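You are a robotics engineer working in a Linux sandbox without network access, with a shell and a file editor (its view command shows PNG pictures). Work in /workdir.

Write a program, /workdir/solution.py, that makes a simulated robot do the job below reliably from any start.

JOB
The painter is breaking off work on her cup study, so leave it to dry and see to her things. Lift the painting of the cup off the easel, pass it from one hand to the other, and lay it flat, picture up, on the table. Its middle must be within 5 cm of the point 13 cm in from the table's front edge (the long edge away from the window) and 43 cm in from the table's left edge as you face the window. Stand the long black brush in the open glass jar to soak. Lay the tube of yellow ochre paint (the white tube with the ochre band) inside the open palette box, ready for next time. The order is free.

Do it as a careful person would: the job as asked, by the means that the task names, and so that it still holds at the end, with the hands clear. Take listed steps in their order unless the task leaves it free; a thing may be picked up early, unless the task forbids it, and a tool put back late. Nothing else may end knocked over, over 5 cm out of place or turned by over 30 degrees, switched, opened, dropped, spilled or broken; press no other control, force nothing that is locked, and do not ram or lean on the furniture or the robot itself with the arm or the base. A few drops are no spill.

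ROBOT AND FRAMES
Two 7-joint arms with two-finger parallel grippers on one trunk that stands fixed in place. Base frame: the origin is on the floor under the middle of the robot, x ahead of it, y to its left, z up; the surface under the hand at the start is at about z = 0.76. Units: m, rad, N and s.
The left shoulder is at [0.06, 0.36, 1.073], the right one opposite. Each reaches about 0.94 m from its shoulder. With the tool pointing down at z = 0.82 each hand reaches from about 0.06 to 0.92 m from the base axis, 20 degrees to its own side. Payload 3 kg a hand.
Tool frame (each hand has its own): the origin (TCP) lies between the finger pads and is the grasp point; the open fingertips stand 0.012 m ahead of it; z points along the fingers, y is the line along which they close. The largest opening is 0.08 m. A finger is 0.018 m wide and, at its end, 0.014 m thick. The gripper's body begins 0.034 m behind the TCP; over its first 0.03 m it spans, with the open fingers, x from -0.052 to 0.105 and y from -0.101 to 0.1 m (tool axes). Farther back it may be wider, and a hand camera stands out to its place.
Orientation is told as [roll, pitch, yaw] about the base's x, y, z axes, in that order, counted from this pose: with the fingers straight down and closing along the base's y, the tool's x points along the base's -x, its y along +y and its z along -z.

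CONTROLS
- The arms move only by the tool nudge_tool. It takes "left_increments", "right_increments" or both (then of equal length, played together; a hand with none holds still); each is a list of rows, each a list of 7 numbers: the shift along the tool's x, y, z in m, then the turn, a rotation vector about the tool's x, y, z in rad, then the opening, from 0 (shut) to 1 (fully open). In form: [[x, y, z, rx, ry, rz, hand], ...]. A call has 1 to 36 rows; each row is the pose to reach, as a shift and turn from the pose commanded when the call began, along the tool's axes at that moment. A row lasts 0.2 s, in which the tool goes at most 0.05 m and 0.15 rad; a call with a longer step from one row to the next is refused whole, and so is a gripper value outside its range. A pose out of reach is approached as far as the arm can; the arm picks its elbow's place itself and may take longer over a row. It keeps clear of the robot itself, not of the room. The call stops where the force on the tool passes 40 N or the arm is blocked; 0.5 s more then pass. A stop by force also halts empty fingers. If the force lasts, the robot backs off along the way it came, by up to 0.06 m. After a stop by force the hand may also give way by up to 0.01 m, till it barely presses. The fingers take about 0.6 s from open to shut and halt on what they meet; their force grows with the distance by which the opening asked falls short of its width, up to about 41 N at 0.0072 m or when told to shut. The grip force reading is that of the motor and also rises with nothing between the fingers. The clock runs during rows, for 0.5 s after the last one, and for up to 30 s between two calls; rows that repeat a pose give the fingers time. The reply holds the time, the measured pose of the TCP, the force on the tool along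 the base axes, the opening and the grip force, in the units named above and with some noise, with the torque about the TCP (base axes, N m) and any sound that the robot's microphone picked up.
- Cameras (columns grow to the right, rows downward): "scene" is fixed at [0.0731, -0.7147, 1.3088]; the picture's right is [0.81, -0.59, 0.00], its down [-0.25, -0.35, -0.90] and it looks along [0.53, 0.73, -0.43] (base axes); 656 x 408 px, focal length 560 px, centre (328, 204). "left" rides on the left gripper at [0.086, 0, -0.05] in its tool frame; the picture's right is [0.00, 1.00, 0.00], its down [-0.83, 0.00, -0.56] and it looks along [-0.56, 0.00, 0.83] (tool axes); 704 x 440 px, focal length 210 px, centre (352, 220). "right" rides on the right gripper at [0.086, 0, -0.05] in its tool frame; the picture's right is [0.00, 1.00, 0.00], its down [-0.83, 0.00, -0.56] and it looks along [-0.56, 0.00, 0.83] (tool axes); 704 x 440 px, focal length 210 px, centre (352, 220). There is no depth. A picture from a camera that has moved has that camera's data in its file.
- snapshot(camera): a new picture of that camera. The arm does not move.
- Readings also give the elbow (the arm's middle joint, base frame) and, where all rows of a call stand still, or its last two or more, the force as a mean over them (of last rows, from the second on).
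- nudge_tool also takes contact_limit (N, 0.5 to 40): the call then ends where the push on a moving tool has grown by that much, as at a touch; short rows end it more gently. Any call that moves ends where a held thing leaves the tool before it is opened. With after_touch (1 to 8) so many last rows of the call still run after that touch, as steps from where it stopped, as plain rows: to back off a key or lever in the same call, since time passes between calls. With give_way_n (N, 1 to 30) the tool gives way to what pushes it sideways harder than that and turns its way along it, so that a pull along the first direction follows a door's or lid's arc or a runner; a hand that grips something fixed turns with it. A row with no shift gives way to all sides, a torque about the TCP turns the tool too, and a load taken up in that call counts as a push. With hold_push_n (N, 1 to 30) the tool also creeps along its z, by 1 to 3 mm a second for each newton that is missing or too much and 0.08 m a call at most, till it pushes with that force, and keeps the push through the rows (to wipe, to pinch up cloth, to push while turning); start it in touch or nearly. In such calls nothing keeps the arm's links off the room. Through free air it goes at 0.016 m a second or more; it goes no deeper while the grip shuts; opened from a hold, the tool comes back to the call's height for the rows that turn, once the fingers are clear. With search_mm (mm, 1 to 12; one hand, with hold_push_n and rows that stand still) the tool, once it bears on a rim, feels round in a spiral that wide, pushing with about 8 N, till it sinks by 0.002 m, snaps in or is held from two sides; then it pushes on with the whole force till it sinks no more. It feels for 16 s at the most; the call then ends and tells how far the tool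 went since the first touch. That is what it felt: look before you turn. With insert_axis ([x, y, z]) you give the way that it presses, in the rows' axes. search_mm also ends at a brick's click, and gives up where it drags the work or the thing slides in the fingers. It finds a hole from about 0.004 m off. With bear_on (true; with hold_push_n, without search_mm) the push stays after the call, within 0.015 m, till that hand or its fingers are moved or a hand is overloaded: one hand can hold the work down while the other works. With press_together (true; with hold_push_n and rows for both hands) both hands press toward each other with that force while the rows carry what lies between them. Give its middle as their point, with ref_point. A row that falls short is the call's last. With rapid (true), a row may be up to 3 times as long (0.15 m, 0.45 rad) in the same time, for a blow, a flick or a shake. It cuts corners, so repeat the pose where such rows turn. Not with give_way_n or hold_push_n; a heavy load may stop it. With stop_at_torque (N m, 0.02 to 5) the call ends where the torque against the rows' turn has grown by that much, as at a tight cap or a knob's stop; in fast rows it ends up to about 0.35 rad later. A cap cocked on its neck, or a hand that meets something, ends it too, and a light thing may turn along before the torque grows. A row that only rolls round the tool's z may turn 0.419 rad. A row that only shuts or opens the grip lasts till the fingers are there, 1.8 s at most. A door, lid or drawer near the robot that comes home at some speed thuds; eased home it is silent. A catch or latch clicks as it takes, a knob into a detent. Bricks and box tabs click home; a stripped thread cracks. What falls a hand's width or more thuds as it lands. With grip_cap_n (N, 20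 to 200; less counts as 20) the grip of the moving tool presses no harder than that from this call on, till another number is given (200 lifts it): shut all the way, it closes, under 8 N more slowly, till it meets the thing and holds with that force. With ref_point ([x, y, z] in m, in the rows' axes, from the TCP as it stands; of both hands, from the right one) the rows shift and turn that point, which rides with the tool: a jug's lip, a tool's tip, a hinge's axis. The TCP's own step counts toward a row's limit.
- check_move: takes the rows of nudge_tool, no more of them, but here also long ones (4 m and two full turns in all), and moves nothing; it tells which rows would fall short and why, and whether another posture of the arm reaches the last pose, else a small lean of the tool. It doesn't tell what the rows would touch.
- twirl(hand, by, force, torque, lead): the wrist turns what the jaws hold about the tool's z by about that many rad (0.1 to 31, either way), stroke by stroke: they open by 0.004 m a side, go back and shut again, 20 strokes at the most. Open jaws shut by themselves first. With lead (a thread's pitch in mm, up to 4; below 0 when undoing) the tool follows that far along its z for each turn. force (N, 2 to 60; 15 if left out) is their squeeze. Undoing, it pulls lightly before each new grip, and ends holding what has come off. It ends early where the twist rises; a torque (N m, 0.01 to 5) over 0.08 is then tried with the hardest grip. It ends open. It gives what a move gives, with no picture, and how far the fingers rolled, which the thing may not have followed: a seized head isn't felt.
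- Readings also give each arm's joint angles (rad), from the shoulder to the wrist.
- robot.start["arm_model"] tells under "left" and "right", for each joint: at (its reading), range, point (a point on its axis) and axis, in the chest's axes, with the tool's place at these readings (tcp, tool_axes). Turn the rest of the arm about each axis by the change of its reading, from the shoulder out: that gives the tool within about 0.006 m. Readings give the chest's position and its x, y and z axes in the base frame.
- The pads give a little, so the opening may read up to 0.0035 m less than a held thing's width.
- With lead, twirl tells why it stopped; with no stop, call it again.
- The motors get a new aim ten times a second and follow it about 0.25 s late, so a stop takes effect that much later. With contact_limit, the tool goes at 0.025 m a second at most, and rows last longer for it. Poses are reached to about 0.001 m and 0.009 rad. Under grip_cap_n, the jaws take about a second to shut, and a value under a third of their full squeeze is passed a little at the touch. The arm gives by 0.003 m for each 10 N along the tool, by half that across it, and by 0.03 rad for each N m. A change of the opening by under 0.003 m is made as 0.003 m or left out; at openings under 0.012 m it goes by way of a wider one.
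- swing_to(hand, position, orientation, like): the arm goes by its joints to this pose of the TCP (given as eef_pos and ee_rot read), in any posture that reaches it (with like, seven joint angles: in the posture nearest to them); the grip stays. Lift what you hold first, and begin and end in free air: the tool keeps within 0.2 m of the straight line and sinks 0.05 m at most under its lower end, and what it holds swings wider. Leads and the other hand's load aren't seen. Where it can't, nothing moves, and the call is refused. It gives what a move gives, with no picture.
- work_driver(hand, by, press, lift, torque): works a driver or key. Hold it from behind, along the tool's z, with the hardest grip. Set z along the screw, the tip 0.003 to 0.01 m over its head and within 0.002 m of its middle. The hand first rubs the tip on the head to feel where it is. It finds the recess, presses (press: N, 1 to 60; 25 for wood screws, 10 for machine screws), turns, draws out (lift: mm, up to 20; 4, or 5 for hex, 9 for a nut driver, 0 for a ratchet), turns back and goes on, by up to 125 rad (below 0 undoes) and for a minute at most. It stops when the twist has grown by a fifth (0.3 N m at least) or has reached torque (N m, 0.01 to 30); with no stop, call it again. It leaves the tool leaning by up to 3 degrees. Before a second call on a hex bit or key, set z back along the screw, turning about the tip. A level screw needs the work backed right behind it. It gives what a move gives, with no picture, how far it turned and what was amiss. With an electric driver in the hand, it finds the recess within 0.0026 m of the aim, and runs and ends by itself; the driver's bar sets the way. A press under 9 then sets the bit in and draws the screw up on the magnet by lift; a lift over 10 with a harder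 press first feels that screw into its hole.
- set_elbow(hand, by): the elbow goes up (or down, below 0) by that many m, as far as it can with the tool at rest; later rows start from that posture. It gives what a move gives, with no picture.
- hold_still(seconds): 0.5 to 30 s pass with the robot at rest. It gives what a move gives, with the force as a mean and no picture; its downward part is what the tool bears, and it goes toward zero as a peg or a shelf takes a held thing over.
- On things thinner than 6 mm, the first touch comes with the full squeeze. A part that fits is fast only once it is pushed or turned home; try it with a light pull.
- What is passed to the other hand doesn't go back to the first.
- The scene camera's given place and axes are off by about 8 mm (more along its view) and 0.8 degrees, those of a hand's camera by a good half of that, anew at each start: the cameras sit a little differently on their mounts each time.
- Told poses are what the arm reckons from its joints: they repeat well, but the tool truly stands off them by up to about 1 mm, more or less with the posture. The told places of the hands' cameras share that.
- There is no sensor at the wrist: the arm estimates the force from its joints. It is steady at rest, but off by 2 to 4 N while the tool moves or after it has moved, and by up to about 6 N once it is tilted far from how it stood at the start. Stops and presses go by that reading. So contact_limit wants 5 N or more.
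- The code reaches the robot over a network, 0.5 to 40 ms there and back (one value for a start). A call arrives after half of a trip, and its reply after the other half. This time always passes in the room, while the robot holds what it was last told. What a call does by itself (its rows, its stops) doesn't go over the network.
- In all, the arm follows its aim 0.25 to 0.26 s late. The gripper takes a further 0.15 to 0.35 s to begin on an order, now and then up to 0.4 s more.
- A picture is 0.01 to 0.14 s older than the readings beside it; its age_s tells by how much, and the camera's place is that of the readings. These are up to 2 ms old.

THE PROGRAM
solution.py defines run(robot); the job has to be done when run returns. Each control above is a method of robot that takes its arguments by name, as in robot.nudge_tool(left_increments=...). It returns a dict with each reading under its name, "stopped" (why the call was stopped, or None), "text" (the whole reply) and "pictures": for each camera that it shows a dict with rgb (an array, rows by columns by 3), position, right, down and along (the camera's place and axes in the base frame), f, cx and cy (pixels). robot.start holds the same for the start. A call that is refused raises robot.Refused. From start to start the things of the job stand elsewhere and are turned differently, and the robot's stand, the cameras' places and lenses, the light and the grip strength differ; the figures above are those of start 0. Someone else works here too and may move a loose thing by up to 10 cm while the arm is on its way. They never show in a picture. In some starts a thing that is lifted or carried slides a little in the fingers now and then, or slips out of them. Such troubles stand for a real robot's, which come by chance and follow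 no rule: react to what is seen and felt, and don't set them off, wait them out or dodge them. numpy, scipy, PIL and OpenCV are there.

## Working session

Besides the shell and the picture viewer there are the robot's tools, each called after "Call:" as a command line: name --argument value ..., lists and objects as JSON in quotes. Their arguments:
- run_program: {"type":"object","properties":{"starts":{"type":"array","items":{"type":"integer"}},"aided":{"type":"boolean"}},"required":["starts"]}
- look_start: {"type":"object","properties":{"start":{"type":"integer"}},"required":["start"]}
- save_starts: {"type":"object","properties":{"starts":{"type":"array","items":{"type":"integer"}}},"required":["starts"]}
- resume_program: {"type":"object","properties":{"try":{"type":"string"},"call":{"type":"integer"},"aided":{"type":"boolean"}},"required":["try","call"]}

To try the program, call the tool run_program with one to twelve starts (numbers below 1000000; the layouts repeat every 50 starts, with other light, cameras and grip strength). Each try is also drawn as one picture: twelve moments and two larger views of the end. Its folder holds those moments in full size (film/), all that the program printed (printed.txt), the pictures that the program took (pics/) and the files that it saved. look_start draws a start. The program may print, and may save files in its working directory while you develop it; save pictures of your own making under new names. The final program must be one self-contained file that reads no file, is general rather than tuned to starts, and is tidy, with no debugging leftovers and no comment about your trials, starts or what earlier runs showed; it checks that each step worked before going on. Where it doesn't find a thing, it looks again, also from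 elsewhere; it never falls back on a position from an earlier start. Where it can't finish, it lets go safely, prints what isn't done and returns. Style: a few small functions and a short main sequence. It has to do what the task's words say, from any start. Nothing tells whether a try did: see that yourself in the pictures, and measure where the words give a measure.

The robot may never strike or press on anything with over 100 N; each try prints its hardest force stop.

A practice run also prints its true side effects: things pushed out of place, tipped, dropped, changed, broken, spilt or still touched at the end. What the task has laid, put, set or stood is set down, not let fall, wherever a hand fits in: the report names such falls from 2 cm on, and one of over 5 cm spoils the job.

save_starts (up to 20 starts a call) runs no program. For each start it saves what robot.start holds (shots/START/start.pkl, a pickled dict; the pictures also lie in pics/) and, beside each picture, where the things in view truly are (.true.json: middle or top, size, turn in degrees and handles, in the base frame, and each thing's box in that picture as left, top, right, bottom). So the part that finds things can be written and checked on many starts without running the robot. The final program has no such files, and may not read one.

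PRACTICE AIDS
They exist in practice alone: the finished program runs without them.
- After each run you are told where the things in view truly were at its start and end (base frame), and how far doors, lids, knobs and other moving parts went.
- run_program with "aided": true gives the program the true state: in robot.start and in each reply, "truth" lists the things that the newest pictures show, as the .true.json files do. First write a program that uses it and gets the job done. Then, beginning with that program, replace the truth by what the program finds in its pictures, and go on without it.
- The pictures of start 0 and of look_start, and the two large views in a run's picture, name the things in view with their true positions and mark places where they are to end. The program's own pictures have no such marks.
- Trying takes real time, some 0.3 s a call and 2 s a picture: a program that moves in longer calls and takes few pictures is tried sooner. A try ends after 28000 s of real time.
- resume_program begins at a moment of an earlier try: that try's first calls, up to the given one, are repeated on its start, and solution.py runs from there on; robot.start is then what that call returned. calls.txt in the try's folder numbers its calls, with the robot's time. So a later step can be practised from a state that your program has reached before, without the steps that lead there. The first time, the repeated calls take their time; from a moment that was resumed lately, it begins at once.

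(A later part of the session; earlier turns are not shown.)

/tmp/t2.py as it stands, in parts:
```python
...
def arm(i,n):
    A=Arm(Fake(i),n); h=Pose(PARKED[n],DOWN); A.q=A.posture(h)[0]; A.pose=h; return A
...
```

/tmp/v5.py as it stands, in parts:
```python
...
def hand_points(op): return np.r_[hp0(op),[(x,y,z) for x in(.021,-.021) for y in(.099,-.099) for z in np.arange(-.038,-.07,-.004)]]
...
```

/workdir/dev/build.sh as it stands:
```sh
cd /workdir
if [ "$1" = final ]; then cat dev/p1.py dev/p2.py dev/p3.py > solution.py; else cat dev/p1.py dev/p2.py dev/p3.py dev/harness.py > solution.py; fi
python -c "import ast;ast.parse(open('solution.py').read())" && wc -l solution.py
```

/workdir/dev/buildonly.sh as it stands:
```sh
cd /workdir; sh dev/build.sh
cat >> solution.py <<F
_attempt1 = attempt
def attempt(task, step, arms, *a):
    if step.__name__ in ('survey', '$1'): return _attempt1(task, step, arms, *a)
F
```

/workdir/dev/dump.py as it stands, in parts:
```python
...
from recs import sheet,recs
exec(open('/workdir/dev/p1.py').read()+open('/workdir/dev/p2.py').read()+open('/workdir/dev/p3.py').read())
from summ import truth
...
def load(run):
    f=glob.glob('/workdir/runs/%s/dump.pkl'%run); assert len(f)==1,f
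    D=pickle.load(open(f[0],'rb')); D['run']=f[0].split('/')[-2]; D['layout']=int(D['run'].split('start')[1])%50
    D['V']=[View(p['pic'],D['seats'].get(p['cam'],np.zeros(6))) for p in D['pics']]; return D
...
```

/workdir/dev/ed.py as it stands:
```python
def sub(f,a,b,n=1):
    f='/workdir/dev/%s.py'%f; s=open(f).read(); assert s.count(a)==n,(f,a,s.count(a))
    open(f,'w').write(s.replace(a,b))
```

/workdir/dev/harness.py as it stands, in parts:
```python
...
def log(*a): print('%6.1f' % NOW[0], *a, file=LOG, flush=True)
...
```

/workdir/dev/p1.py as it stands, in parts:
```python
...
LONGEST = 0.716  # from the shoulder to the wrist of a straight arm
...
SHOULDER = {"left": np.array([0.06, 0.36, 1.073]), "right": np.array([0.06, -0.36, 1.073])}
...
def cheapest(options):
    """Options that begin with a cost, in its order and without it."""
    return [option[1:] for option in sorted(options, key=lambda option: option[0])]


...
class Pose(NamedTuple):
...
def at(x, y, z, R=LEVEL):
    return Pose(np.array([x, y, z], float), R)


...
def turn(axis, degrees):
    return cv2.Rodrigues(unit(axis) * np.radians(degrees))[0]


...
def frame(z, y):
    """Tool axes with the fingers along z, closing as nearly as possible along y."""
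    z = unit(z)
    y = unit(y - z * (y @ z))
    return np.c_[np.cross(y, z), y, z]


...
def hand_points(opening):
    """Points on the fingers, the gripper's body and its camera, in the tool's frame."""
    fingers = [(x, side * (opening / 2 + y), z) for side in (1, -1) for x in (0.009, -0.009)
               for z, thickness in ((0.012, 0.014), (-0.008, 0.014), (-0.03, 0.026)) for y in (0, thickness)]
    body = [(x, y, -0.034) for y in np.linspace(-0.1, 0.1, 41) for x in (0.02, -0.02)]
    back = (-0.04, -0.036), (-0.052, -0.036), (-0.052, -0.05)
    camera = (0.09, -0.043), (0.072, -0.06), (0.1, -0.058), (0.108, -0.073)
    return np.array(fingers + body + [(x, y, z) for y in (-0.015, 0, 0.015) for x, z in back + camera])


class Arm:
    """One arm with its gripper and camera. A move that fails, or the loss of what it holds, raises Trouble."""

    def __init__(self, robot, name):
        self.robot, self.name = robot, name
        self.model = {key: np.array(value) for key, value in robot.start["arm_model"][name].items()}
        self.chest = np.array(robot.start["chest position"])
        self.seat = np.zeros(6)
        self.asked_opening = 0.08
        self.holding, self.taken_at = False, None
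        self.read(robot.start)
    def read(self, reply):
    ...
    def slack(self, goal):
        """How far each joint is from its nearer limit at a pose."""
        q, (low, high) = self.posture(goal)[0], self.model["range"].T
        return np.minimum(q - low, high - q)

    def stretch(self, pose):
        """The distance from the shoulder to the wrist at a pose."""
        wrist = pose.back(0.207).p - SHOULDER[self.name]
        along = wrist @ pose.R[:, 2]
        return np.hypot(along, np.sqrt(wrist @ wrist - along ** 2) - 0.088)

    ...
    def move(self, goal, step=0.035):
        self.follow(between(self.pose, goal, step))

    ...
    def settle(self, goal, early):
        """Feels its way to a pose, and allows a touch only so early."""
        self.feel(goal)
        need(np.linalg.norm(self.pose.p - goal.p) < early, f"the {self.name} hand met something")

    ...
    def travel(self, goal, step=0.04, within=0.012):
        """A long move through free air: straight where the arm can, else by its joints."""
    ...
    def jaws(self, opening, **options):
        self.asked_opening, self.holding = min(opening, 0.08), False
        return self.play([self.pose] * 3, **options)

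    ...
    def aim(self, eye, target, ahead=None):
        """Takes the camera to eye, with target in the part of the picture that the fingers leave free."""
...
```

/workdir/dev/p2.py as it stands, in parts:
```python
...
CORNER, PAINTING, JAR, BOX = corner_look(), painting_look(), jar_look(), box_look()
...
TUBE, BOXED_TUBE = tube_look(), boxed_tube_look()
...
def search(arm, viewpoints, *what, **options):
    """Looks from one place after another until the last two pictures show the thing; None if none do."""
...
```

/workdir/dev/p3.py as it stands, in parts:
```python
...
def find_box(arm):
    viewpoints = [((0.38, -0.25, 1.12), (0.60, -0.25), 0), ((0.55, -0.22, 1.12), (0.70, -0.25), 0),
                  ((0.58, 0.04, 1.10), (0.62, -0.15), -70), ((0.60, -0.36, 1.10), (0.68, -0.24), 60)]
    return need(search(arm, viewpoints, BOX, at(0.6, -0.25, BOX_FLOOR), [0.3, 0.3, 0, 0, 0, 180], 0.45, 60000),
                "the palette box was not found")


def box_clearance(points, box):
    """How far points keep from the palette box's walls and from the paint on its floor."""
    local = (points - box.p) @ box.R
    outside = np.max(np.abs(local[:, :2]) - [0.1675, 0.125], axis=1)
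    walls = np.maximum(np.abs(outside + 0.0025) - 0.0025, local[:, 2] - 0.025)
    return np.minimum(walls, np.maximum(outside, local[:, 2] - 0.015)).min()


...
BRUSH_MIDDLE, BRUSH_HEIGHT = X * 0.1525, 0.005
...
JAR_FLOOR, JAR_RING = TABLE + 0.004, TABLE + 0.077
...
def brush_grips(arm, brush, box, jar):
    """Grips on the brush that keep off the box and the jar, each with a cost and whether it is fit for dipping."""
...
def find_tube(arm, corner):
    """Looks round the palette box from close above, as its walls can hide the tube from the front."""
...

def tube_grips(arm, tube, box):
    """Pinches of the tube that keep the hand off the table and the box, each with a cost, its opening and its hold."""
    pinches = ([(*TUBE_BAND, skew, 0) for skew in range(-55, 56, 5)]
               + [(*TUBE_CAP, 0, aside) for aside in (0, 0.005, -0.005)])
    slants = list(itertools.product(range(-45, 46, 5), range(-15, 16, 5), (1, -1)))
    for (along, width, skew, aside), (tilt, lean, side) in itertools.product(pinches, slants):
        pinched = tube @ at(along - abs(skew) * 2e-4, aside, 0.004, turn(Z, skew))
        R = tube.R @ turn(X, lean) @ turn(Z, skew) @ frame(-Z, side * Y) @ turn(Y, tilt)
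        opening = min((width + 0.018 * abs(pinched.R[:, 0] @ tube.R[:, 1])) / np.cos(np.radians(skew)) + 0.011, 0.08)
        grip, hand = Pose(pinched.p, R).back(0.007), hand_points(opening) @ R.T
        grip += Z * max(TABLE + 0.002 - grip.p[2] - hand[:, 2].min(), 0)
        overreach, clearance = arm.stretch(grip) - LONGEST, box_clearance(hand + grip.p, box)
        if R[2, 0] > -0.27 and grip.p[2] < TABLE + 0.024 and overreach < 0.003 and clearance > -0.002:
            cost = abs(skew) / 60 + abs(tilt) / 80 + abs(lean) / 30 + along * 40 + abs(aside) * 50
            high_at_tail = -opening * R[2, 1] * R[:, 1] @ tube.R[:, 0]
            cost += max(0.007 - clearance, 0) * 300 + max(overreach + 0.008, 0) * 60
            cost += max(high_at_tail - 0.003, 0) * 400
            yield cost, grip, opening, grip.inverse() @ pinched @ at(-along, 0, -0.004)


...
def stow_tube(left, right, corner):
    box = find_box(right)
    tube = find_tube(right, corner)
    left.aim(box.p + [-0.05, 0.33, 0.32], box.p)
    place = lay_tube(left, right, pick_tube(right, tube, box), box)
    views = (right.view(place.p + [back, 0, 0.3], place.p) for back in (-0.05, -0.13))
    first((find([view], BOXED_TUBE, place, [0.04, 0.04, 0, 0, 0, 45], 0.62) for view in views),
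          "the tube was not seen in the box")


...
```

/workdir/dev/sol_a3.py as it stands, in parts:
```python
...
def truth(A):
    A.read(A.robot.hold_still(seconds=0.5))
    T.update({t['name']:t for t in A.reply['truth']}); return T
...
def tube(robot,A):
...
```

```bash
cd /workdir; python - <<'E'
exec(open('/workdir/dev/ed.py').read())
sub('p1',"""    back = (-0.04, -0.036)""","""    body += [(x, y, z) for z in np.linspace(-0.038, -0.066, 8) for y in (0.099, -0.099) for x in (0.02, -0.02)]
    back = (-0.04, -0.036)""")
E
cat > /tmp/v6.py <<'E'
exec(open('/tmp/t2.py').read().split("if __name__=='__main__':\n  L")[0])
def best(R,tube,box,n=1):
    out=[]
    for c,g,op,hold in sorted(tube_grips(R,tube,box),key=lambda o:o[0])[:60]:
        if R.slack(g)[6]>.15:
            P=hand_points(op)@g.R.T+g.p; tips=np.array([(x,s*op/2,.012) for s in(1,-1) for x in(.009,-.009)])@g.R.T+g.p
            out.append('c %.2f op %.3f along %.3f over %.4f clear %.4f z %s tips %s'%(c,op,((g.p-tube.p)@tube.R)[0],R.stretch(g)-LONGEST,box_clearance(P,box),g.R[:,2].round(2),((tips-tube.p)[:,2]*1000).round(0)))
            if len(out)==n: break
    return out
if __name__=='__main__':
  R=arm(19,'right'); box=Pose(np.array([.683,-.197,.77]),turn(Z,180))
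  for ang in(10,15,20,25,30,35,45):
    Rt=turn(Z,-90-ang); tail=np.array([.95,-.227,.767]); tube=Pose(tail+Rt@X*.05,Rt)
    print(ang,tube.p,*best(R,tube,box,2),sep='\n   ')
  HOOK=at(0.057,-0.006,0.015,turn(X,10)@turn(Z,55)@frame(-Z,-Y)@turn(Y,40)); tube=Pose(np.array([.95,-.277,.767]),turn(Z,-90)); g=tube@HOOK
  print('hook',g.p,R.stretch(g)-LONGEST,R.slack(g).round(2),(hand_points(.08)@g.R.T+g.p)[:,2].min())
  for d in((-.03,-.015),(-.03,-.02),(-.035,-.025),(-.04,-.03),(-.03,-.03)): print(d,[round(box_clearance(hand_points(.08)@g.R.T+g.p+s*np.r_[d,0],box),4) for s in(.5,.75,1)])
E
python /tmp/v6.py
```

```text
10
   [ 0.941 -0.276  0.767]
   c 4.76 op 0.064 along 0.016 over -0.0064 clear -0.0013 z [ 0.58  0.41 -0.71] tips [ 8. -5.  8. -5.]
   c 4.79 op 0.064 along 0.016 over -0.0087 clear -0.0013 z [ 0.59  0.36 -0.72] tips [12. -0.  8. -4.]
15
   [ 0.937 -0.275  0.767]
   c 2.73 op 0.080 along 0.012 over -0.0022 clear 0.0092 z [ 0.47  0.08 -0.88] tips [13.  4.  5. -4.]
   c 3.70 op 0.026 along 0.055 over 0.0017 clear 0.0071 z [ 0.32  0.27 -0.91] tips [11.  5.  5. -1.]
20
   [ 0.933 -0.274  0.767]
   c 2.79 op 0.071 along 0.014 over 0.0029 clear 0.0082 z [ 0.4   0.09 -0.91] tips [ 7. -0.  3. -4.]
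   c 2.79 op 0.071 along 0.014 over -0.0069 clear 0.0056 z [ 0.47  0.06 -0.88] tips [13.  5.  5. -3.]
25
   [ 0.929 -0.272  0.767]
   c 2.57 op 0.080 along 0.012 over -0.0023 clear 0.0069 z [ 0.41  0.03 -0.91] tips [ 7. -0.  3. -4.]
   c 2.59 op 0.044 along 0.023 over -0.0000 clear 0.0081 z [ 0.39  0.55 -0.74] tips [ 9. -3. 16.  4.]
30
   [ 0.925 -0.27   0.767]
   c 2.33 op 0.042 along 0.024 over -0.0062 clear 0.0064 z [ 0.39  0.56 -0.73] tips [ 9. -3. 16.  4.]
   c 2.76 op 0.040 along 0.025 over 0.0010 clear 0.0061 z [ 0.35  0.6  -0.72] tips [10. -3. 16.  4.]
35
   [ 0.921 -0.268  0.767]
   c 2.58 op 0.038 along 0.025 over -0.0020 clear 0.0048 z [ 0.31  0.48 -0.82] tips [ 6. -4. 10. -1.]
   c 2.66 op 0.026 along 0.055 over -0.0080 clear 0.0064 z [ 0.22  0.16 -0.96] tips [-4.  1. -2.  3.]
45
   [ 0.915 -0.262  0.767]
   c 1.76 op 0.036 along 0.024 over -0.0024 clear 0.0064 z [ 0.24  0.12 -0.96] tips [-4.  1. -1.  4.]
   c 1.77 op 0.038 along 0.023 over -0.0040 clear 0.0063 z [ 0.26  0.11 -0.96] tips [-4.  1. -1.  4.]
hook [ 0.944 -0.334  0.782] -0.0030988018373268034 [2.82 0.27 2.86 0.54 1.85 1.07 1.99] 0.7619880001170363
(-0.03, -0.015) [np.float64(0.0111), np.float64(0.0036), np.float64(-0.002)]
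(-0.03, -0.02) [np.float64(0.0111), np.float64(0.0036), np.float64(0.003)]
(-0.035, -0.025) [np.float64(0.0086), np.float64(0.0018), np.float64(-0.0004)]
(-0.04, -0.03) [np.float64(0.0061), np.float64(0.0046), np.float64(0.0007)]
(-0.03, -0.03) [np.float64(0.0111), np.float64(0.0055), np.float64(0.0046)]
```

```bash
cd /workdir; cat > /tmp/v7.py <<'E'
exec(open('/tmp/v6.py').read().split("\nif __name__=='__main__':\n  R")[0])
from multiprocessing import Pool
box=Pose(np.array([.683,-.197,.77]),turn(Z,180))
def f(a):
    bx,by,yaw=a; R=arm(19,'right'); Rt=turn(Z,yaw); o=best(R,Pose(np.array([bx,by,.767])-Rt@X*.022,Rt),box); return o[0][2:6]+('c' if 'along 0.05' in o[0] else ' ') if o else ' --  '
yaws=(-30,-50,-70,-90,-105,-120,-135,-150,-170)
with Pool(os.cpu_count()) as P:
  print('            ',*['%5d'%y for y in yaws])
  for by in(-.295,-.325):
    for bx in(.945,.935,.925,.915,.905): print(bx,by,*P.map(f,[(bx,by,y) for y in yaws]))
E
time python /tmp/v7.py
```

```text
               -30   -50   -70   -90  -105  -120  -135  -150  -170
0.945 -0.295 1.69  1.94  2.32  3.25  4.75  2.59  2.35  2.02  1.48 
0.935 -0.295 1.46  1.78  2.11  3.69  2.95  2.30  2.05  1.71  1.32 
0.925 -0.295 1.62  2.01  2.93  3.95  2.80  2.53  2.05  2.03  1.64 
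0.915 -0.295 1.74  2.42  3.65  3.41  2.83  2.31  2.04  2.23  2.43c
0.905 -0.295 1.66  1.92  2.52  2.78  2.64  2.27  2.14  1.99  1.89 
0.945 -0.325 1.61  1.88  2.24  3.01  4.15  2.51  2.26  1.92  1.51 
0.935 -0.325 1.44  1.69  2.03  2.53  4.69  2.22  1.96  1.65  1.40 
0.925 -0.325 1.53  1.63  1.99  2.59  2.76  2.49  1.94  1.78  1.53 
0.915 -0.325 1.66  1.53  2.14  3.39  2.51  2.11  1.85  1.80  2.05 
0.905 -0.325 1.40  1.50  1.69  1.78  1.75  2.02  1.71  1.97  1.71 
real	1m0.471s
user	1m49.196s
sys	0m0.164s
```

```bash
cd /workdir; python - <<'E'
exec(open('/workdir/dev/ed.py').read())
sub('p3','''def tube_grips(''','''def turn_tube(arm, tube):
    """Swings a tube that lies across the very end of the arm's reach round, between jaws that do not squeeze it."""
    grip = Pose((tube @ at(0.032, -0.005, 0.015)).p, frame([0.66, -0.37, -0.65], [-0.56, -0.82, -0.1]))
    arm.travel(grip.back(0.055) + Z * 0.025)
    arm.move(grip + Z * 0.04, 0.015)
    arm.settle(grip, 0.007)
    arm.jaws(0.029)
    arm.jaws(0.045)
    arm.move(arm.pose + Z * 0.055 - X * 0.005, 0.012)


def tube_grips(''')
sub('p3','''    tube = find_tube(right, corner)
    left.aim(''','''    tube = find_tube(right, corner)
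    if np.linalg.norm(tube.p - SHOULDER["right"]) > 0.925 and tube.R[1, 0] < -0.95:
        turn_tube(right, tube)
        tube = find_tube(right, corner)
    left.aim(''')
E
cat > /tmp/v8.py <<'E'
exec(open('/tmp/v6.py').read().split("\nif __name__=='__main__':\n  R")[0])
R=arm(19,'right'); box=Pose(np.array([.683,-.197,.77]),turn(Z,180)); tube=Pose(np.array([.95,-.277,.767]),turn(Z,-90))
g=Pose((tube @ at(0.032, -0.005, 0.015)).p, frame([0.66, -0.37, -0.65], [-0.56, -0.82, -0.1])); P=hand_points(.08)@g.R.T+g.p
tips=np.array([(x,s*.04,.012) for s in(1,-1) for x in(.009,-.009)])@g.R.T+g.p
print(g.p,R.stretch(g)-LONGEST,R.slack(g).round(2),P[:,2].min(),P[24:,2].min(),box_clearance(P,box),((tips-tube.p)@tube.R*1000).round(0))
E
python /tmp/v8.py; sh dev/buildonly.sh stow_tube
```

```text
[ 0.945 -0.309  0.782] -0.0005730412039252064 [2.78 0.24 2.86 0.48 1.85 1.1  2.  ] 0.7619611205406464 0.7648511772198624 0.023296035467985282 [[ 73. -15.  10.]
 [ 65. -24.  -4.]
 [  7.  30.  18.]
 [ -0.  21.   4.]]
966 solution.py
```

Call:
run_program --starts '[3719,3819,3919,3969]'

```text
start 3719: the program ran to its end; ended at 141 s after 100 calls; force stops 0; side effects: canvas doesn't lie flat; picture: runs/037_start3719/film.png
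truly, at the start (base frame, m): cup painting middle [0.868, 0.122, 0.86], turned -74.0 degrees; table front edge top [0.48, -0.15, 0.76], turned -90.0 degrees; long black flat brush middle [0.37, -0.37, 0.764], turned 85.0 degrees; wash jar top [0.73, 0.33, 0.764], turned -90.0 degrees; tube of yellow ochre paint middle [0.95, -0.277, 0.767], turned -90.0 degrees; palette top [0.683, -0.197, 0.764], turned 180.0 degrees; eraser middle [0.635, 0.3, 0.766], turned -80.0 degrees; brush wash jar middle [0.73, 0.33, 0.806], turned -90.0 degrees; blob of yellow paint middle [0.561, -0.267, 0.773], slid to -0.0 (shut 0.0, open 0.002); black paint rag middle [0.742, 0.107, 0.766], its own corners [[0.647, 0.234, 0.761], [0.68, -0.001, 0.762], [0.845, -0.005, 0.761], [0.805, 0.195, 0.77]], 71% lying open; blob of yellow ochre paint middle [0.621, -0.26, 0.773], slid to -0.0 (shut 0.0, open 0.002); remote number seven key middle [0.67, -0.008, 0.78], slid to -0.0 (shut 0.0, open 0.001); remote number four key middle [0.685, -0.008, 0.78], slid to -0.0 (shut 0.0, open 0.001); remote number zero key middle [0.655, -0.021, 0.78], slid to -0.0 (shut 0.0, open 0.001); remote number eight key middle [0.67, -0.021, 0.78], slid to -0.0 (shut 0.0, open 0.001); palette box middle [0.683, -0.197, 0.777], turned 180.0 degrees
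truly, at the end (base frame, m): cup painting middle [0.868, 0.122, 0.86], turned -74.0 degrees; table front edge top [0.48, -0.15, 0.76], turned -90.0 degrees; long black flat brush middle [0.37, -0.37, 0.764], turned 85.0 degrees; wash jar top [0.73, 0.33, 0.764], turned -90.0 degrees; tube of yellow ochre paint middle [0.666, -0.163, 0.777], turned -28.0 degrees; palette top [0.681, -0.197, 0.764], turned 180.0 degrees; eraser middle [0.635, 0.3, 0.766], turned -80.0 degrees; brush wash jar middle [0.73, 0.33, 0.806], turned -90.0 degrees
truly, parts that move: blob of yellow paint slides from 0 (shut) to 2 (open) mm: -0 at the start, -0 to -0 on the way, -0 at the end; blob of yellow ochre paint slides from 0 (shut) to 2 (open) mm: -0 at the start, -0 to -0 on the way, -0 at the end; remote number seven key slides from 0 (shut) to 1 (open) mm: -0 at the start, -0 to -0 on the way, -0 at the end; remote number four key slides from 0 (shut) to 1 (open) mm: -0 at the start, -0 to -0 on the way, -0 at the end; remote number zero key slides from 0 (shut) to 1 (open) mm: -0 at the start, -0 to -0 on the way, -0 at the end; remote number eight key slides from 0 (shut) to 1 (open) mm: -0 at the start, -0 to -0 on the way, -0 at the end; blob of white paint slides from 0 (shut) to 2 (open) mm: -0 at the start, -0 to -0 on the way, -0 at the end; blob of crimson paint slides from 0 (shut) to 2 (open) mm: -0 at the start, -0 to -0 on the way, -0 at the end

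start 3819: the program ran to its end; ended at 184 s after 129 calls; force stops 0; side effects: canvas doesn't lie flat; picture: runs/037_start3819/film.png
truly, at the start (base frame, m): cup painting middle [0.868, 0.122, 0.86], turned -74.0 degrees; table front edge top [0.48, -0.15, 0.76], turned -90.0 degrees; long black flat brush middle [0.37, -0.37, 0.764], turned 85.0 degrees; wash jar top [0.73, 0.33, 0.764], turned -90.0 degrees; tube of yellow ochre paint middle [0.95, -0.277, 0.767], turned -90.0 degrees; palette top [0.683, -0.197, 0.764], turned 180.0 degrees; eraser middle [0.635, 0.3, 0.766], turned -80.0 degrees; brush wash jar middle [0.73, 0.33, 0.806], turned -90.0 degrees; blob of yellow paint middle [0.561, -0.267, 0.773], slid to -0.0 (shut 0.0, open 0.002); blob of yellow ochre paint middle [0.621, -0.26, 0.773], slid to -0.0 (shut 0.0, open 0.002); black paint rag middle [0.742, 0.107, 0.766], its own corners [[0.647, 0.234, 0.761], [0.68, -0.001, 0.762], [0.845, -0.005, 0.761], [0.805, 0.195, 0.77]], 71% lying open; remote number seven key middle [0.67, -0.008, 0.78], slid to -0.0 (shut 0.0, open 0.001); blob of white paint middle [0.705, -0.287, 0.775], slid to -0.0 (shut 0.0, open 0.002); remote number four key middle [0.685, -0.008, 0.78], slid to -0.0 (shut 0.0, open 0.001); remote number zero key middle [0.655, -0.021, 0.78], slid to -0.0 (shut 0.0, open 0.001); palette box middle [0.683, -0.197, 0.777], turned 180.0 degrees
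truly, at the end (base frame, m): cup painting middle [0.868, 0.122, 0.86], turned -74.0 degrees; table front edge top [0.48, -0.15, 0.76], turned -90.0 degrees; long black flat brush middle [0.37, -0.37, 0.764], turned 85.0 degrees; wash jar top [0.73, 0.33, 0.764], turned -90.0 degrees; tube of yellow ochre paint middle [0.67, -0.167, 0.777], turned -28.0 degrees; palette top [0.677, -0.196, 0.764], turned 179.0 degrees; eraser middle [0.635, 0.3, 0.766], turned -80.0 degrees; brush wash jar middle [0.73, 0.33, 0.806], turned -90.0 degrees
truly, parts that move: blob of yellow paint slides from 0 (shut) to 2 (open) mm: -0 at the start, -0 to -0 on the way, -0 at the end; blob of yellow ochre paint slides from 0 (shut) to 2 (open) mm: -0 at the start, -0 to -0 on the way, -0 at the end; remote number seven key slides from 0 (shut) to 1 (open) mm: -0 at the start, -0 to -0 on the way, -0 at the end; blob of white paint slides from 0 (shut) to 2 (open) mm: -0 at the start, -0 to -0 on the way, -0 at the end; remote number four key slides from 0 (shut) to 1 (open) mm: -0 at the start, -0 to -0 on the way, -0 at the end; remote number zero key slides from 0 (shut) to 1 (open) mm: -0 at the start, -0 to -0 on the way, -0 at the end; blob of crimson paint slides from 0 (shut) to 2 (open) mm: -0 at the start, -0 to -0 on the way, -0 at the end; blob of orange paint slides from 0 (shut) to 2 (open) mm: -0 at the start, -0 to -0 on the way, -0 at the end
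T stow_tube the right hand met something

start 3919: the program ran to its end; ended at 142 s after 100 calls; force stops 0; side effects: canvas doesn't lie flat; picture: runs/037_start3919/film.png
truly, at the start (base frame, m): cup painting middle [0.868, 0.122, 0.86], turned -74.0 degrees; table front edge top [0.48, -0.15, 0.76], turned -90.0 degrees; long black flat brush middle [0.37, -0.37, 0.764], turned 85.0 degrees; wash jar top [0.73, 0.33, 0.764], turned -90.0 degrees; tube of yellow ochre paint middle [0.95, -0.277, 0.767], turned -90.0 degrees; palette top [0.683, -0.197, 0.764], turned 180.0 degrees; blob of yellow paint middle [0.561, -0.267, 0.773], slid to -0.0 (shut 0.0, open 0.002); eraser middle [0.635, 0.3, 0.766], turned -80.0 degrees; brush wash jar middle [0.73, 0.33, 0.806], turned -90.0 degrees; blob of yellow ochre paint middle [0.621, -0.26, 0.773], slid to -0.0 (shut 0.0, open 0.002); black paint rag middle [0.742, 0.107, 0.766], its own corners [[0.647, 0.234, 0.761], [0.68, -0.001, 0.762], [0.845, -0.005, 0.761], [0.805, 0.195, 0.77]], 71% lying open; blob of white paint middle [0.705, -0.287, 0.775], slid to -0.0 (shut 0.0, open 0.002); blob of crimson paint middle [0.712, -0.269, 0.772], slid to -0.0 (shut 0.0, open 0.002); palette box middle [0.683, -0.197, 0.777], turned 180.0 degrees; table easel middle [0.874, 0.125, 0.842], turned -74.0 degrees; television remote middle [0.719, -0.021, 0.77], turned -90.0 degrees
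truly, at the end (base frame, m): cup painting middle [0.868, 0.122, 0.86], turned -74.0 degrees; table front edge top [0.48, -0.15, 0.76], turned -90.0 degrees; long black flat brush middle [0.37, -0.37, 0.764], turned 85.0 degrees; wash jar top [0.73, 0.33, 0.764], turned -90.0 degrees; tube of yellow ochre paint middle [0.668, -0.168, 0.777], turned -33.0 degrees; palette top [0.683, -0.197, 0.764], turned 180.0 degrees; can of picture varnish middle [0.635, 0.635, 0.834], turned -90.0 degrees; eraser middle [0.635, 0.3, 0.766], turned -80.0 degrees; brush wash jar middle [0.73, 0.33, 0.806], turned -90.0 degrees
truly, parts that move: blob of yellow paint slides from 0 (shut) to 2 (open) mm: -0 at the start, -0 to -0 on the way, -0 at the end; blob of yellow ochre paint slides from 0 (shut) to 2 (open) mm: -0 at the start, -0 to -0 on the way, -0 at the end; blob of white paint slides from 0 (shut) to 2 (open) mm: -0 at the start, -0 to -0 on the way, -0 at the end; blob of crimson paint slides from 0 (shut) to 2 (open) mm: -0 at the start, -0 to -0 on the way, -0 at the end; blob of orange paint slides from 0 (shut) to 2 (open) mm: -0 at the start, -0 to -0 on the way, -0 at the end; blob of violet paint slides from 0 (shut) to 2 (open) mm: -0 at the start, -0 to -0 on the way, -0 at the end; blob of blue paint slides from 0 (shut) to 2 (open) mm: -0 at the start, -0 to -0 on the way, -0 at the end; blob of brown paint slides from 0 (shut) to 2 (open) mm: -0 at the start, -0 to -0 on the way, -0 at the end

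start 3969: the program ran to its end; ended at 140 s after 99 calls; force stops 0; side effects: canvas doesn't lie flat; picture: runs/037_start3969/film.png
truly, at the start (base frame, m): cup painting middle [0.868, 0.122, 0.86], turned -74.0 degrees; table front edge top [0.48, -0.15, 0.76], turned -90.0 degrees; long black flat brush middle [0.37, -0.37, 0.764], turned 85.0 degrees; wash jar top [0.73, 0.33, 0.764], turned -90.0 degrees; tube of yellow ochre paint middle [0.95, -0.277, 0.767], turned -90.0 degrees; palette top [0.683, -0.197, 0.764], turned 180.0 degrees; eraser middle [0.635, 0.3, 0.766], turned -80.0 degrees; blob of yellow paint middle [0.561, -0.267, 0.773], slid to -0.0 (shut 0.0, open 0.002); blob of yellow ochre paint middle [0.621, -0.26, 0.773], slid to -0.0 (shut 0.0, open 0.002); brush wash jar middle [0.73, 0.33, 0.806], turned -90.0 degrees; palette box middle [0.683, -0.197, 0.777], turned 180.0 degrees; black paint rag middle [0.742, 0.107, 0.766], its own corners [[0.647, 0.234, 0.761], [0.68, -0.001, 0.762], [0.845, -0.005, 0.761], [0.805, 0.195, 0.77]], 71% lying open; blob of white paint middle [0.705, -0.287, 0.775], slid to -0.0 (shut 0.0, open 0.002); blob of crimson paint middle [0.712, -0.269, 0.772], slid to -0.0 (shut 0.0, open 0.002); blob of orange paint middle [0.74, -0.278, 0.776], slid to -0.0 (shut 0.0, open 0.002); television remote middle [0.719, -0.021, 0.77], turned -90.0 degrees
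truly, at the end (base frame, m): cup painting middle [0.868, 0.122, 0.86], turned -74.0 degrees; table front edge top [0.48, -0.15, 0.76], turned -90.0 degrees; long black flat brush middle [0.37, -0.37, 0.764], turned 85.0 degrees; wash jar top [0.73, 0.33, 0.764], turned -90.0 degrees; tube of yellow ochre paint middle [0.675, -0.169, 0.777], turned -30.0 degrees; palette top [0.681, -0.197, 0.764], turned 180.0 degrees; can of picture varnish middle [0.635, 0.635, 0.834], turned -90.0 degrees; eraser middle [0.635, 0.3, 0.766], turned -80.0 degrees; brush wash jar middle [0.73, 0.33, 0.806], turned -90.0 degrees
truly, parts that move: blob of yellow paint slides from 0 (shut) to 2 (open) mm: -0 at the start, -0 to -0 on the way, -0 at the end; blob of yellow ochre paint slides from 0 (shut) to 2 (open) mm: -0 at the start, -0 to -0 on the way, -0 at the end; blob of white paint slides from 0 (shut) to 2 (open) mm: -0 at the start, -0 to -0 on the way, -0 at the end; blob of crimson paint slides from 0 (shut) to 2 (open) mm: -0 at the start, -0 to -0 on the way, -0 at the end; blob of orange paint slides from 0 (shut) to 2 (open) mm: -0 at the start, -0 to -0 on the way, -0 at the end; varnish spray button slides from 0 (shut) to 3 (open) mm: -0 at the start, -0 to -0 on the way, -0 at the end; blob of brown paint slides from 0 (shut) to 2 (open) mm: -0 at the start, -0 to -0 on the way, -0 at the end; remote number zero key slides from 0 (shut) to 1 (open) mm: -0 at the start, -0 to -0 on the way, -0 at the end
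```

```bash
cd /workdir; for d in runs/037*; do echo $d; sed -n '/== stow_tube/,$p' $d/log.txt | grep -v -E "BOX|STOP|lay_tube" | cut -c1-150; done
cat > /tmp/v9.py <<'E'
exec(open('/tmp/t2.py').read().split("if __name__=='__main__':\n  L")[0])
import re
for run in sorted(glob.glob('/workdir/runs/037*')):
    D=load(run.split('/')[-1]); R=arm(19,'right'); last=None
    for l in open(run+'/log.txt').read().split('\n'):
        m=re.search(r'find TUBE (pick|straddle)_tube:\d+ \[(\d+)\]',l)
        if m: last=Pose(*D['pics'][int(m[2])]['pose'])
        m=re.search(r'find BOX find_box.*ok \[(.*?)\]',l)
        if m: box=Pose(np.array(m[1].split(),float)-[.001,0,0],turn(Z,180))
        m=re.search(r'feel r (pick|straddle)_tube:\d+ (\w+) \[(.*?)\] o (\S+)',l)
        if m:
            g=Pose(np.array(m[3].split(),float),last.R); op=float(m[4]); H=hand_points(op); P=H@g.R.T+g.p
            c=np.array([box_clearance(p[None],box) for p in P])
            print(D['run'],m[2],g.p,'z',g.R[:,2].round(2),'y',g.R[:,1].round(2),'clear %.4f'%c.min(),H[c.argmin()],P[c.argmin()])
E
python /tmp/v9.py
```

```text
runs/037_start3719
  59.2 == stow_tube
  70.2 find TUBE find_tube:785 [12] 0.89 ok [ 0.951 -0.277  0.767] [  0.   0. -88.] off 0.302
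  81.0   feel r turn_tube:794 False [ 0.946 -0.309  0.782] o 0.0799 q [ 0.07  1.52  0.04  0.53 -1.02  0.55 -1.68]
  92.1 find TUBE find_tube:785 [13] 0.90 ok [ 0.929 -0.281  0.767] [  0.    0.  -54.5] off 0.222
 106.3 find TUBE pick_tube:830 [14] 0.94 ok [ 0.927 -0.277  0.767] [  0.    0.  -50.5] off 0.011
 110.6   feel r pick_tube:833 True [ 0.933 -0.29   0.783] o 0.0503 q [ 0.02  1.38  0.15  0.77 -1.11  0.49 -1.83]
 112.8   grasp r pick_tube:834 None [ 0.933 -0.29   0.783] o 0.0266 q [ 0.02  1.38  0.15  0.78 -1.12  0.49 -1.82]
runs/037_start3819
  59.4 == stow_tube
  71.0 find TUBE find_tube:785 [12] 0.90 ok [ 0.948 -0.277  0.767] [  0.    0.  -92.2] off 0.308
  81.9   feel r turn_tube:794 False [ 0.942 -0.309  0.782] o 0.0799 q [ 0.08  1.45  0.01  0.65 -1.07  0.52 -1.61]
  92.7 find TUBE find_tube:785 [13] 0.91 ok [ 0.927 -0.28   0.767] [  0.    0.  -56.8] off 0.225
 107.4 find TUBE pick_tube:830 [14] 0.95 ok [ 0.924 -0.276  0.767] [  0.   0. -55.] off 0.008
 111.3   feel r pick_tube:833 True [ 0.93  -0.289  0.784] o 0.0502 q [ 0.04  1.36  0.12  0.8  -1.1   0.51 -1.78]
 111.3 TROUBLE the right hand met something
 124.8 == stow_tube
 136.9 find TUBE find_tube:785 [17] 0.91 ok [ 0.928 -0.28   0.767] [  0.    0.  -56.6] off 0.225
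 151.0 find TUBE pick_tube:830 [18] 0.94 ok [ 0.922 -0.277  0.767] [  0.    0.  -63.1] off 0.018
 155.5   feel r pick_tube:833 False [ 0.929 -0.289  0.779] o 0.0502 q [ 0.06  1.37  0.09  0.78 -1.07  0.51 -1.79]
 157.3   grasp r pick_tube:834 None [ 0.929 -0.289  0.779] o 0.0277 q [ 0.06  1.37  0.09  0.78 -1.07  0.51 -1.78]
runs/037_start3919
  61.7 == stow_tube
  73.4 find TUBE find_tube:785 [12] 0.89 ok [ 0.951 -0.276  0.767] [  0.    0.  -87.8] off 0.302
  84.4   feel r turn_tube:794 False [ 0.947 -0.308  0.782] o 0.0799 q [ 0.08  1.61  0.07  0.39 -0.99  0.59 -1.75]
  96.5 find TUBE find_tube:785 [13] 0.90 ok [ 0.921 -0.275  0.767] [  0.    0.  -51.9] off 0.209
 110.0 find TUBE pick_tube:830 [14] 0.95 ok [ 0.919 -0.273  0.767] [  0.    0.  -45.6] off 0.013
 113.8   feel r pick_tube:833 False [ 0.928 -0.286  0.779] o 0.0446 q [ 0.04  1.39  0.16  0.74 -0.86  0.58 -1.9 ]
 115.8   grasp r pick_tube:834 None [ 0.928 -0.287  0.779] o 0.027 q [ 0.04  1.39  0.16  0.73 -0.86  0.58 -1.9 ]
runs/037_start3969
  60.7 == stow_tube
  71.5 find TUBE find_tube:785 [12] 0.84 ok [ 0.95  -0.278  0.767] [  0.    0.  -90.3] off 0.305
  81.6   feel r turn_tube:794 False [ 0.944 -0.31   0.782] o 0.08 q [ 0.07  1.48  0.03  0.6  -1.05  0.52 -1.64]
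  92.5 find TUBE find_tube:785 [13] 0.85 ok [ 0.928 -0.279  0.767] [  0.    0.  -58.5] off 0.228
 106.7 find TUBE pick_tube:830 [14] 0.90 ok [ 0.927 -0.275  0.767] [  0.    0.  -54.1] off 0.011
 110.5   feel r pick_tube:833 False [ 0.932 -0.288  0.781] o 0.0505 q [ 0.05  1.4   0.14  0.73 -1.09  0.56 -1.79]
 113.0   grasp r pick_tube:834 None [ 0.932 -0.288  0.78 ] o 0.0279 q [ 0.05  1.4   0.13  0.72 -1.09  0.56 -1.78]
037_start3719 True [ 0.933 -0.29   0.783] z [ 0.64 -0.29 -0.71] y [-0.41 -0.91  0.  ] clear 0.0096 [-0.052  0.015 -0.05 ] [ 0.861 -0.274  0.782]
037_start3819 True [ 0.93  -0.289  0.784] z [ 0.63 -0.32 -0.71] y [-0.45 -0.89 -0.  ] clear 0.0084 [-0.052  0.015 -0.05 ] [ 0.859 -0.27   0.783]
037_start3819 False [ 0.929 -0.289  0.779] z [ 0.63 -0.32 -0.71] y [-0.45 -0.89  0.  ] clear 0.0113 [-0.052  0.015 -0.05 ] [ 0.858 -0.27   0.778]
037_start3919 False [ 0.928 -0.286  0.779] z [ 0.54 -0.26 -0.8 ] y [-0.53 -0.85 -0.08] clear 0.0074 [-0.052  0.015 -0.05 ] [ 0.859 -0.262  0.787]
037_start3969 False [ 0.932 -0.288  0.781] z [ 0.62 -0.34 -0.7 ] y [-0.48 -0.88  0.  ] clear 0.0101 [-0.052  0.015 -0.05 ] [ 0.862 -0.266  0.779]
```

```bash
cd /workdir; python - <<'E'
s=open('/workdir/dev/p1.py').read()
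a=s.index('    body = [(x, y, -0.034)'); b=s.index('\n\nclass Arm')
s=s[:a]+'''    face = [(x, y, -0.034) for y in np.linspace(-0.1, 0.1, 41) for x in (0.02, -0.02)]
    edges = [(x, side * y, z) for x, y in ((0.02, 0.099), (-0.02, 0.099), (-0.052, 0.015)) for side in (1, -1)
             for z in np.linspace(-0.036, -0.08, 12)]
    stubs = (-0.04, -0.036), (-0.052, -0.036), (0.09, -0.043), (0.072, -0.06), (0.1, -0.058), (0.108, -0.073)
    return np.array(fingers + face + edges + [(x, y, z) for y in (-0.015, 0, 0.015) for x, z in stubs])
'''+s[b:]
open('/workdir/dev/p1.py','w').write(s)
E
sed -n '/^def hand_points/,/^class Arm/p' dev/p1.py; python /tmp/v9.py | cut -c1-140
cat > /tmp/v10.py <<'E'
exec(open('/tmp/v6.py').read().split("\nif __name__=='__main__':\n  R")[0])
from multiprocessing import Pool
new=hand_points
def old(opening):
    fingers = [(x, side * (opening / 2 + y), z) for side in (1, -1) for x in (0.009, -0.009) for z, thickness in ((0.012, 0.014), (-0.008, 0.014), (-0.03, 0.026)) for y in (0, thickness)]
    body = [(x, y, -0.034) for y in np.linspace(-0.1, 0.1, 41) for x in (0.02, -0.02)]
    back = (-0.04, -0.036), (-0.052, -0.036), (-0.052, -0.05); camera = (0.09, -0.043), (0.072, -0.06), (0.1, -0.058), (0.108, -0.073)
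    return np.array(fingers + body + [(x, y, z) for y in (-0.015, 0, 0.015) for x, z in back + camera])
def f(i):
    global hand_points
    T=truth(i); P=lambda k,z:Pose(np.array([*T[k].get('centre',T[k].get('top'))[:2],z]),turn(Z,T[k]['yaw']))
    box=P('palette',.77); tube=P('tube of yellow ochre paint',.767); jar=P('wash jar',JAR_RING); br=P('long black flat brush',.765); out=[]
    for hand_points in(old,new):
        t=best(arm(i,'right'),tube,box)
        bs=[[(a.name,g.p.round(3).tolist(),d) for a,g,d in cheapest(o for a in(arm(i,'left'),arm(i,'right')) for o in brush_grips(a,Pose(br.p,br.R@turn(Z,k))@Pose(-BRUSH_MIDDLE),box,jar))][:2] for k in(0,180)]
        out.append((t,bs))
    return i,out
with Pool(os.cpu_count()) as Pl:
    for i,(a,b) in Pl.map(f,range(50)):
        key=lambda t:[x.split('op')[1].split('clear')[0]+x.split(' z ')[1] for x in t]
        if key(a[0])!=key(b[0]): print(i,'TUBE',*a[0],'\n       ',*b[0])
        if a[1]!=b[1]: print(i,'BRUSH',a[1],b[1])
R=arm(19,'right'); box=Pose(np.array([.683,-.197,.77]),turn(Z,180)); hand_points=new
for p,y in(((.929,-.281),-54.5),((.927,-.28),-56.8),((.921,-.275),-52),((.928,-.279),-58.5)): print(p,y,*best(R,Pose(np.array([*p,.767]),turn(Z,y)),box))
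E
time python /tmp/v10.py
```

```text
def hand_points(opening):
    """Points on the fingers, the gripper's body and its camera, in the tool's frame."""
    fingers = [(x, side * (opening / 2 + y), z) for side in (1, -1) for x in (0.009, -0.009)
               for z, thickness in ((0.012, 0.014), (-0.008, 0.014), (-0.03, 0.026)) for y in (0, thickness)]
    face = [(x, y, -0.034) for y in np.linspace(-0.1, 0.1, 41) for x in (0.02, -0.02)]
    edges = [(x, side * y, z) for x, y in ((0.02, 0.099), (-0.02, 0.099), (-0.052, 0.015)) for side in (1, -1)
             for z in np.linspace(-0.036, -0.08, 12)]
    stubs = (-0.04, -0.036), (-0.052, -0.036), (0.09, -0.043), (0.072, -0.06), (0.1, -0.058), (0.108, -0.073)
    return np.array(fingers + face + edges + [(x, y, z) for y in (-0.015, 0, 0.015) for x, z in stubs])


class Arm:
037_start3719 True [ 0.933 -0.29   0.783] z [ 0.64 -0.29 -0.71] y [-0.41 -0.91  0.  ] clear -0.0006 [-0.052  0.015 -0.068] [ 0.85  -0.269  0
037_start3819 True [ 0.93  -0.289  0.784] z [ 0.63 -0.32 -0.71] y [-0.45 -0.89 -0.  ] clear -0.0004 [-0.052  0.015 -0.064] [ 0.85  -0.265  0
037_start3819 False [ 0.929 -0.289  0.779] z [ 0.63 -0.32 -0.71] y [-0.45 -0.89  0.  ] clear -0.0017 [-0.052  0.015 -0.072] [ 0.844 -0.263  
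037_start3919 False [ 0.928 -0.286  0.779] z [ 0.54 -0.26 -0.8 ] y [-0.53 -0.85 -0.08] clear 0.0020 [-0.052  0.015 -0.06 ] [ 0.853 -0.259  0
037_start3969 False [ 0.932 -0.288  0.781] z [ 0.62 -0.34 -0.7 ] y [-0.48 -0.88  0.  ] clear -0.0011 [-0.052  0.015 -0.068] [ 0.85  -0.26   
0 TUBE c 2.21 op 0.071 along 0.015 over -0.0330 clear 0.0100 z [ 0.49  0.41 -0.77] tips [ 7. -5.  7. -5.] 
        c 2.34 op 0.054 along 0.019 over -0.0082 clear 0.0063 z [ 0.3   0.53 -0.8 ] tips [ 7. -4. 11. -0.]
19 TUBE c 3.18 op 0.080 along 0.014 over -0.0030 clear 0.0062 z [ 0.65  0.37 -0.66] tips [18.  4. 10. -4.] 
        c 4.65 op 0.080 along 0.008 over 0.0009 clear 0.0069 z [ 0.69 -0.41 -0.6 ] tips [13. -2. 20.  6.]
(0.929, -0.281) -54.5 c 2.27 op 0.047 along 0.014 over -0.0044 clear 0.0087 z [ 0.55 -0.16 -0.82] tips [ 7. -3. 15.  5.]
(0.927, -0.28) -56.8 c 2.20 op 0.047 along 0.014 over -0.0057 clear 0.0071 z [ 0.55 -0.18 -0.82] tips [ 7. -3. 15.  5.]
(0.921, -0.275) -52 c 2.04 op 0.042 along 0.016 over -0.0046 clear 0.0071 z [ 0.52 -0.21 -0.83] tips [ 7. -3. 14.  4.]
(0.928, -0.279) -58.5 c 2.29 op 0.047 along 0.014 over -0.0041 clear 0.0085 z [ 0.54 -0.2  -0.82] tips [ 7. -3. 15.  5.]
real	3m25.171s
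user	6m3.123s
sys	0m0.463s
```

```bash
cd /workdir; sh dev/build.sh
```

```text
966 solution.py
```

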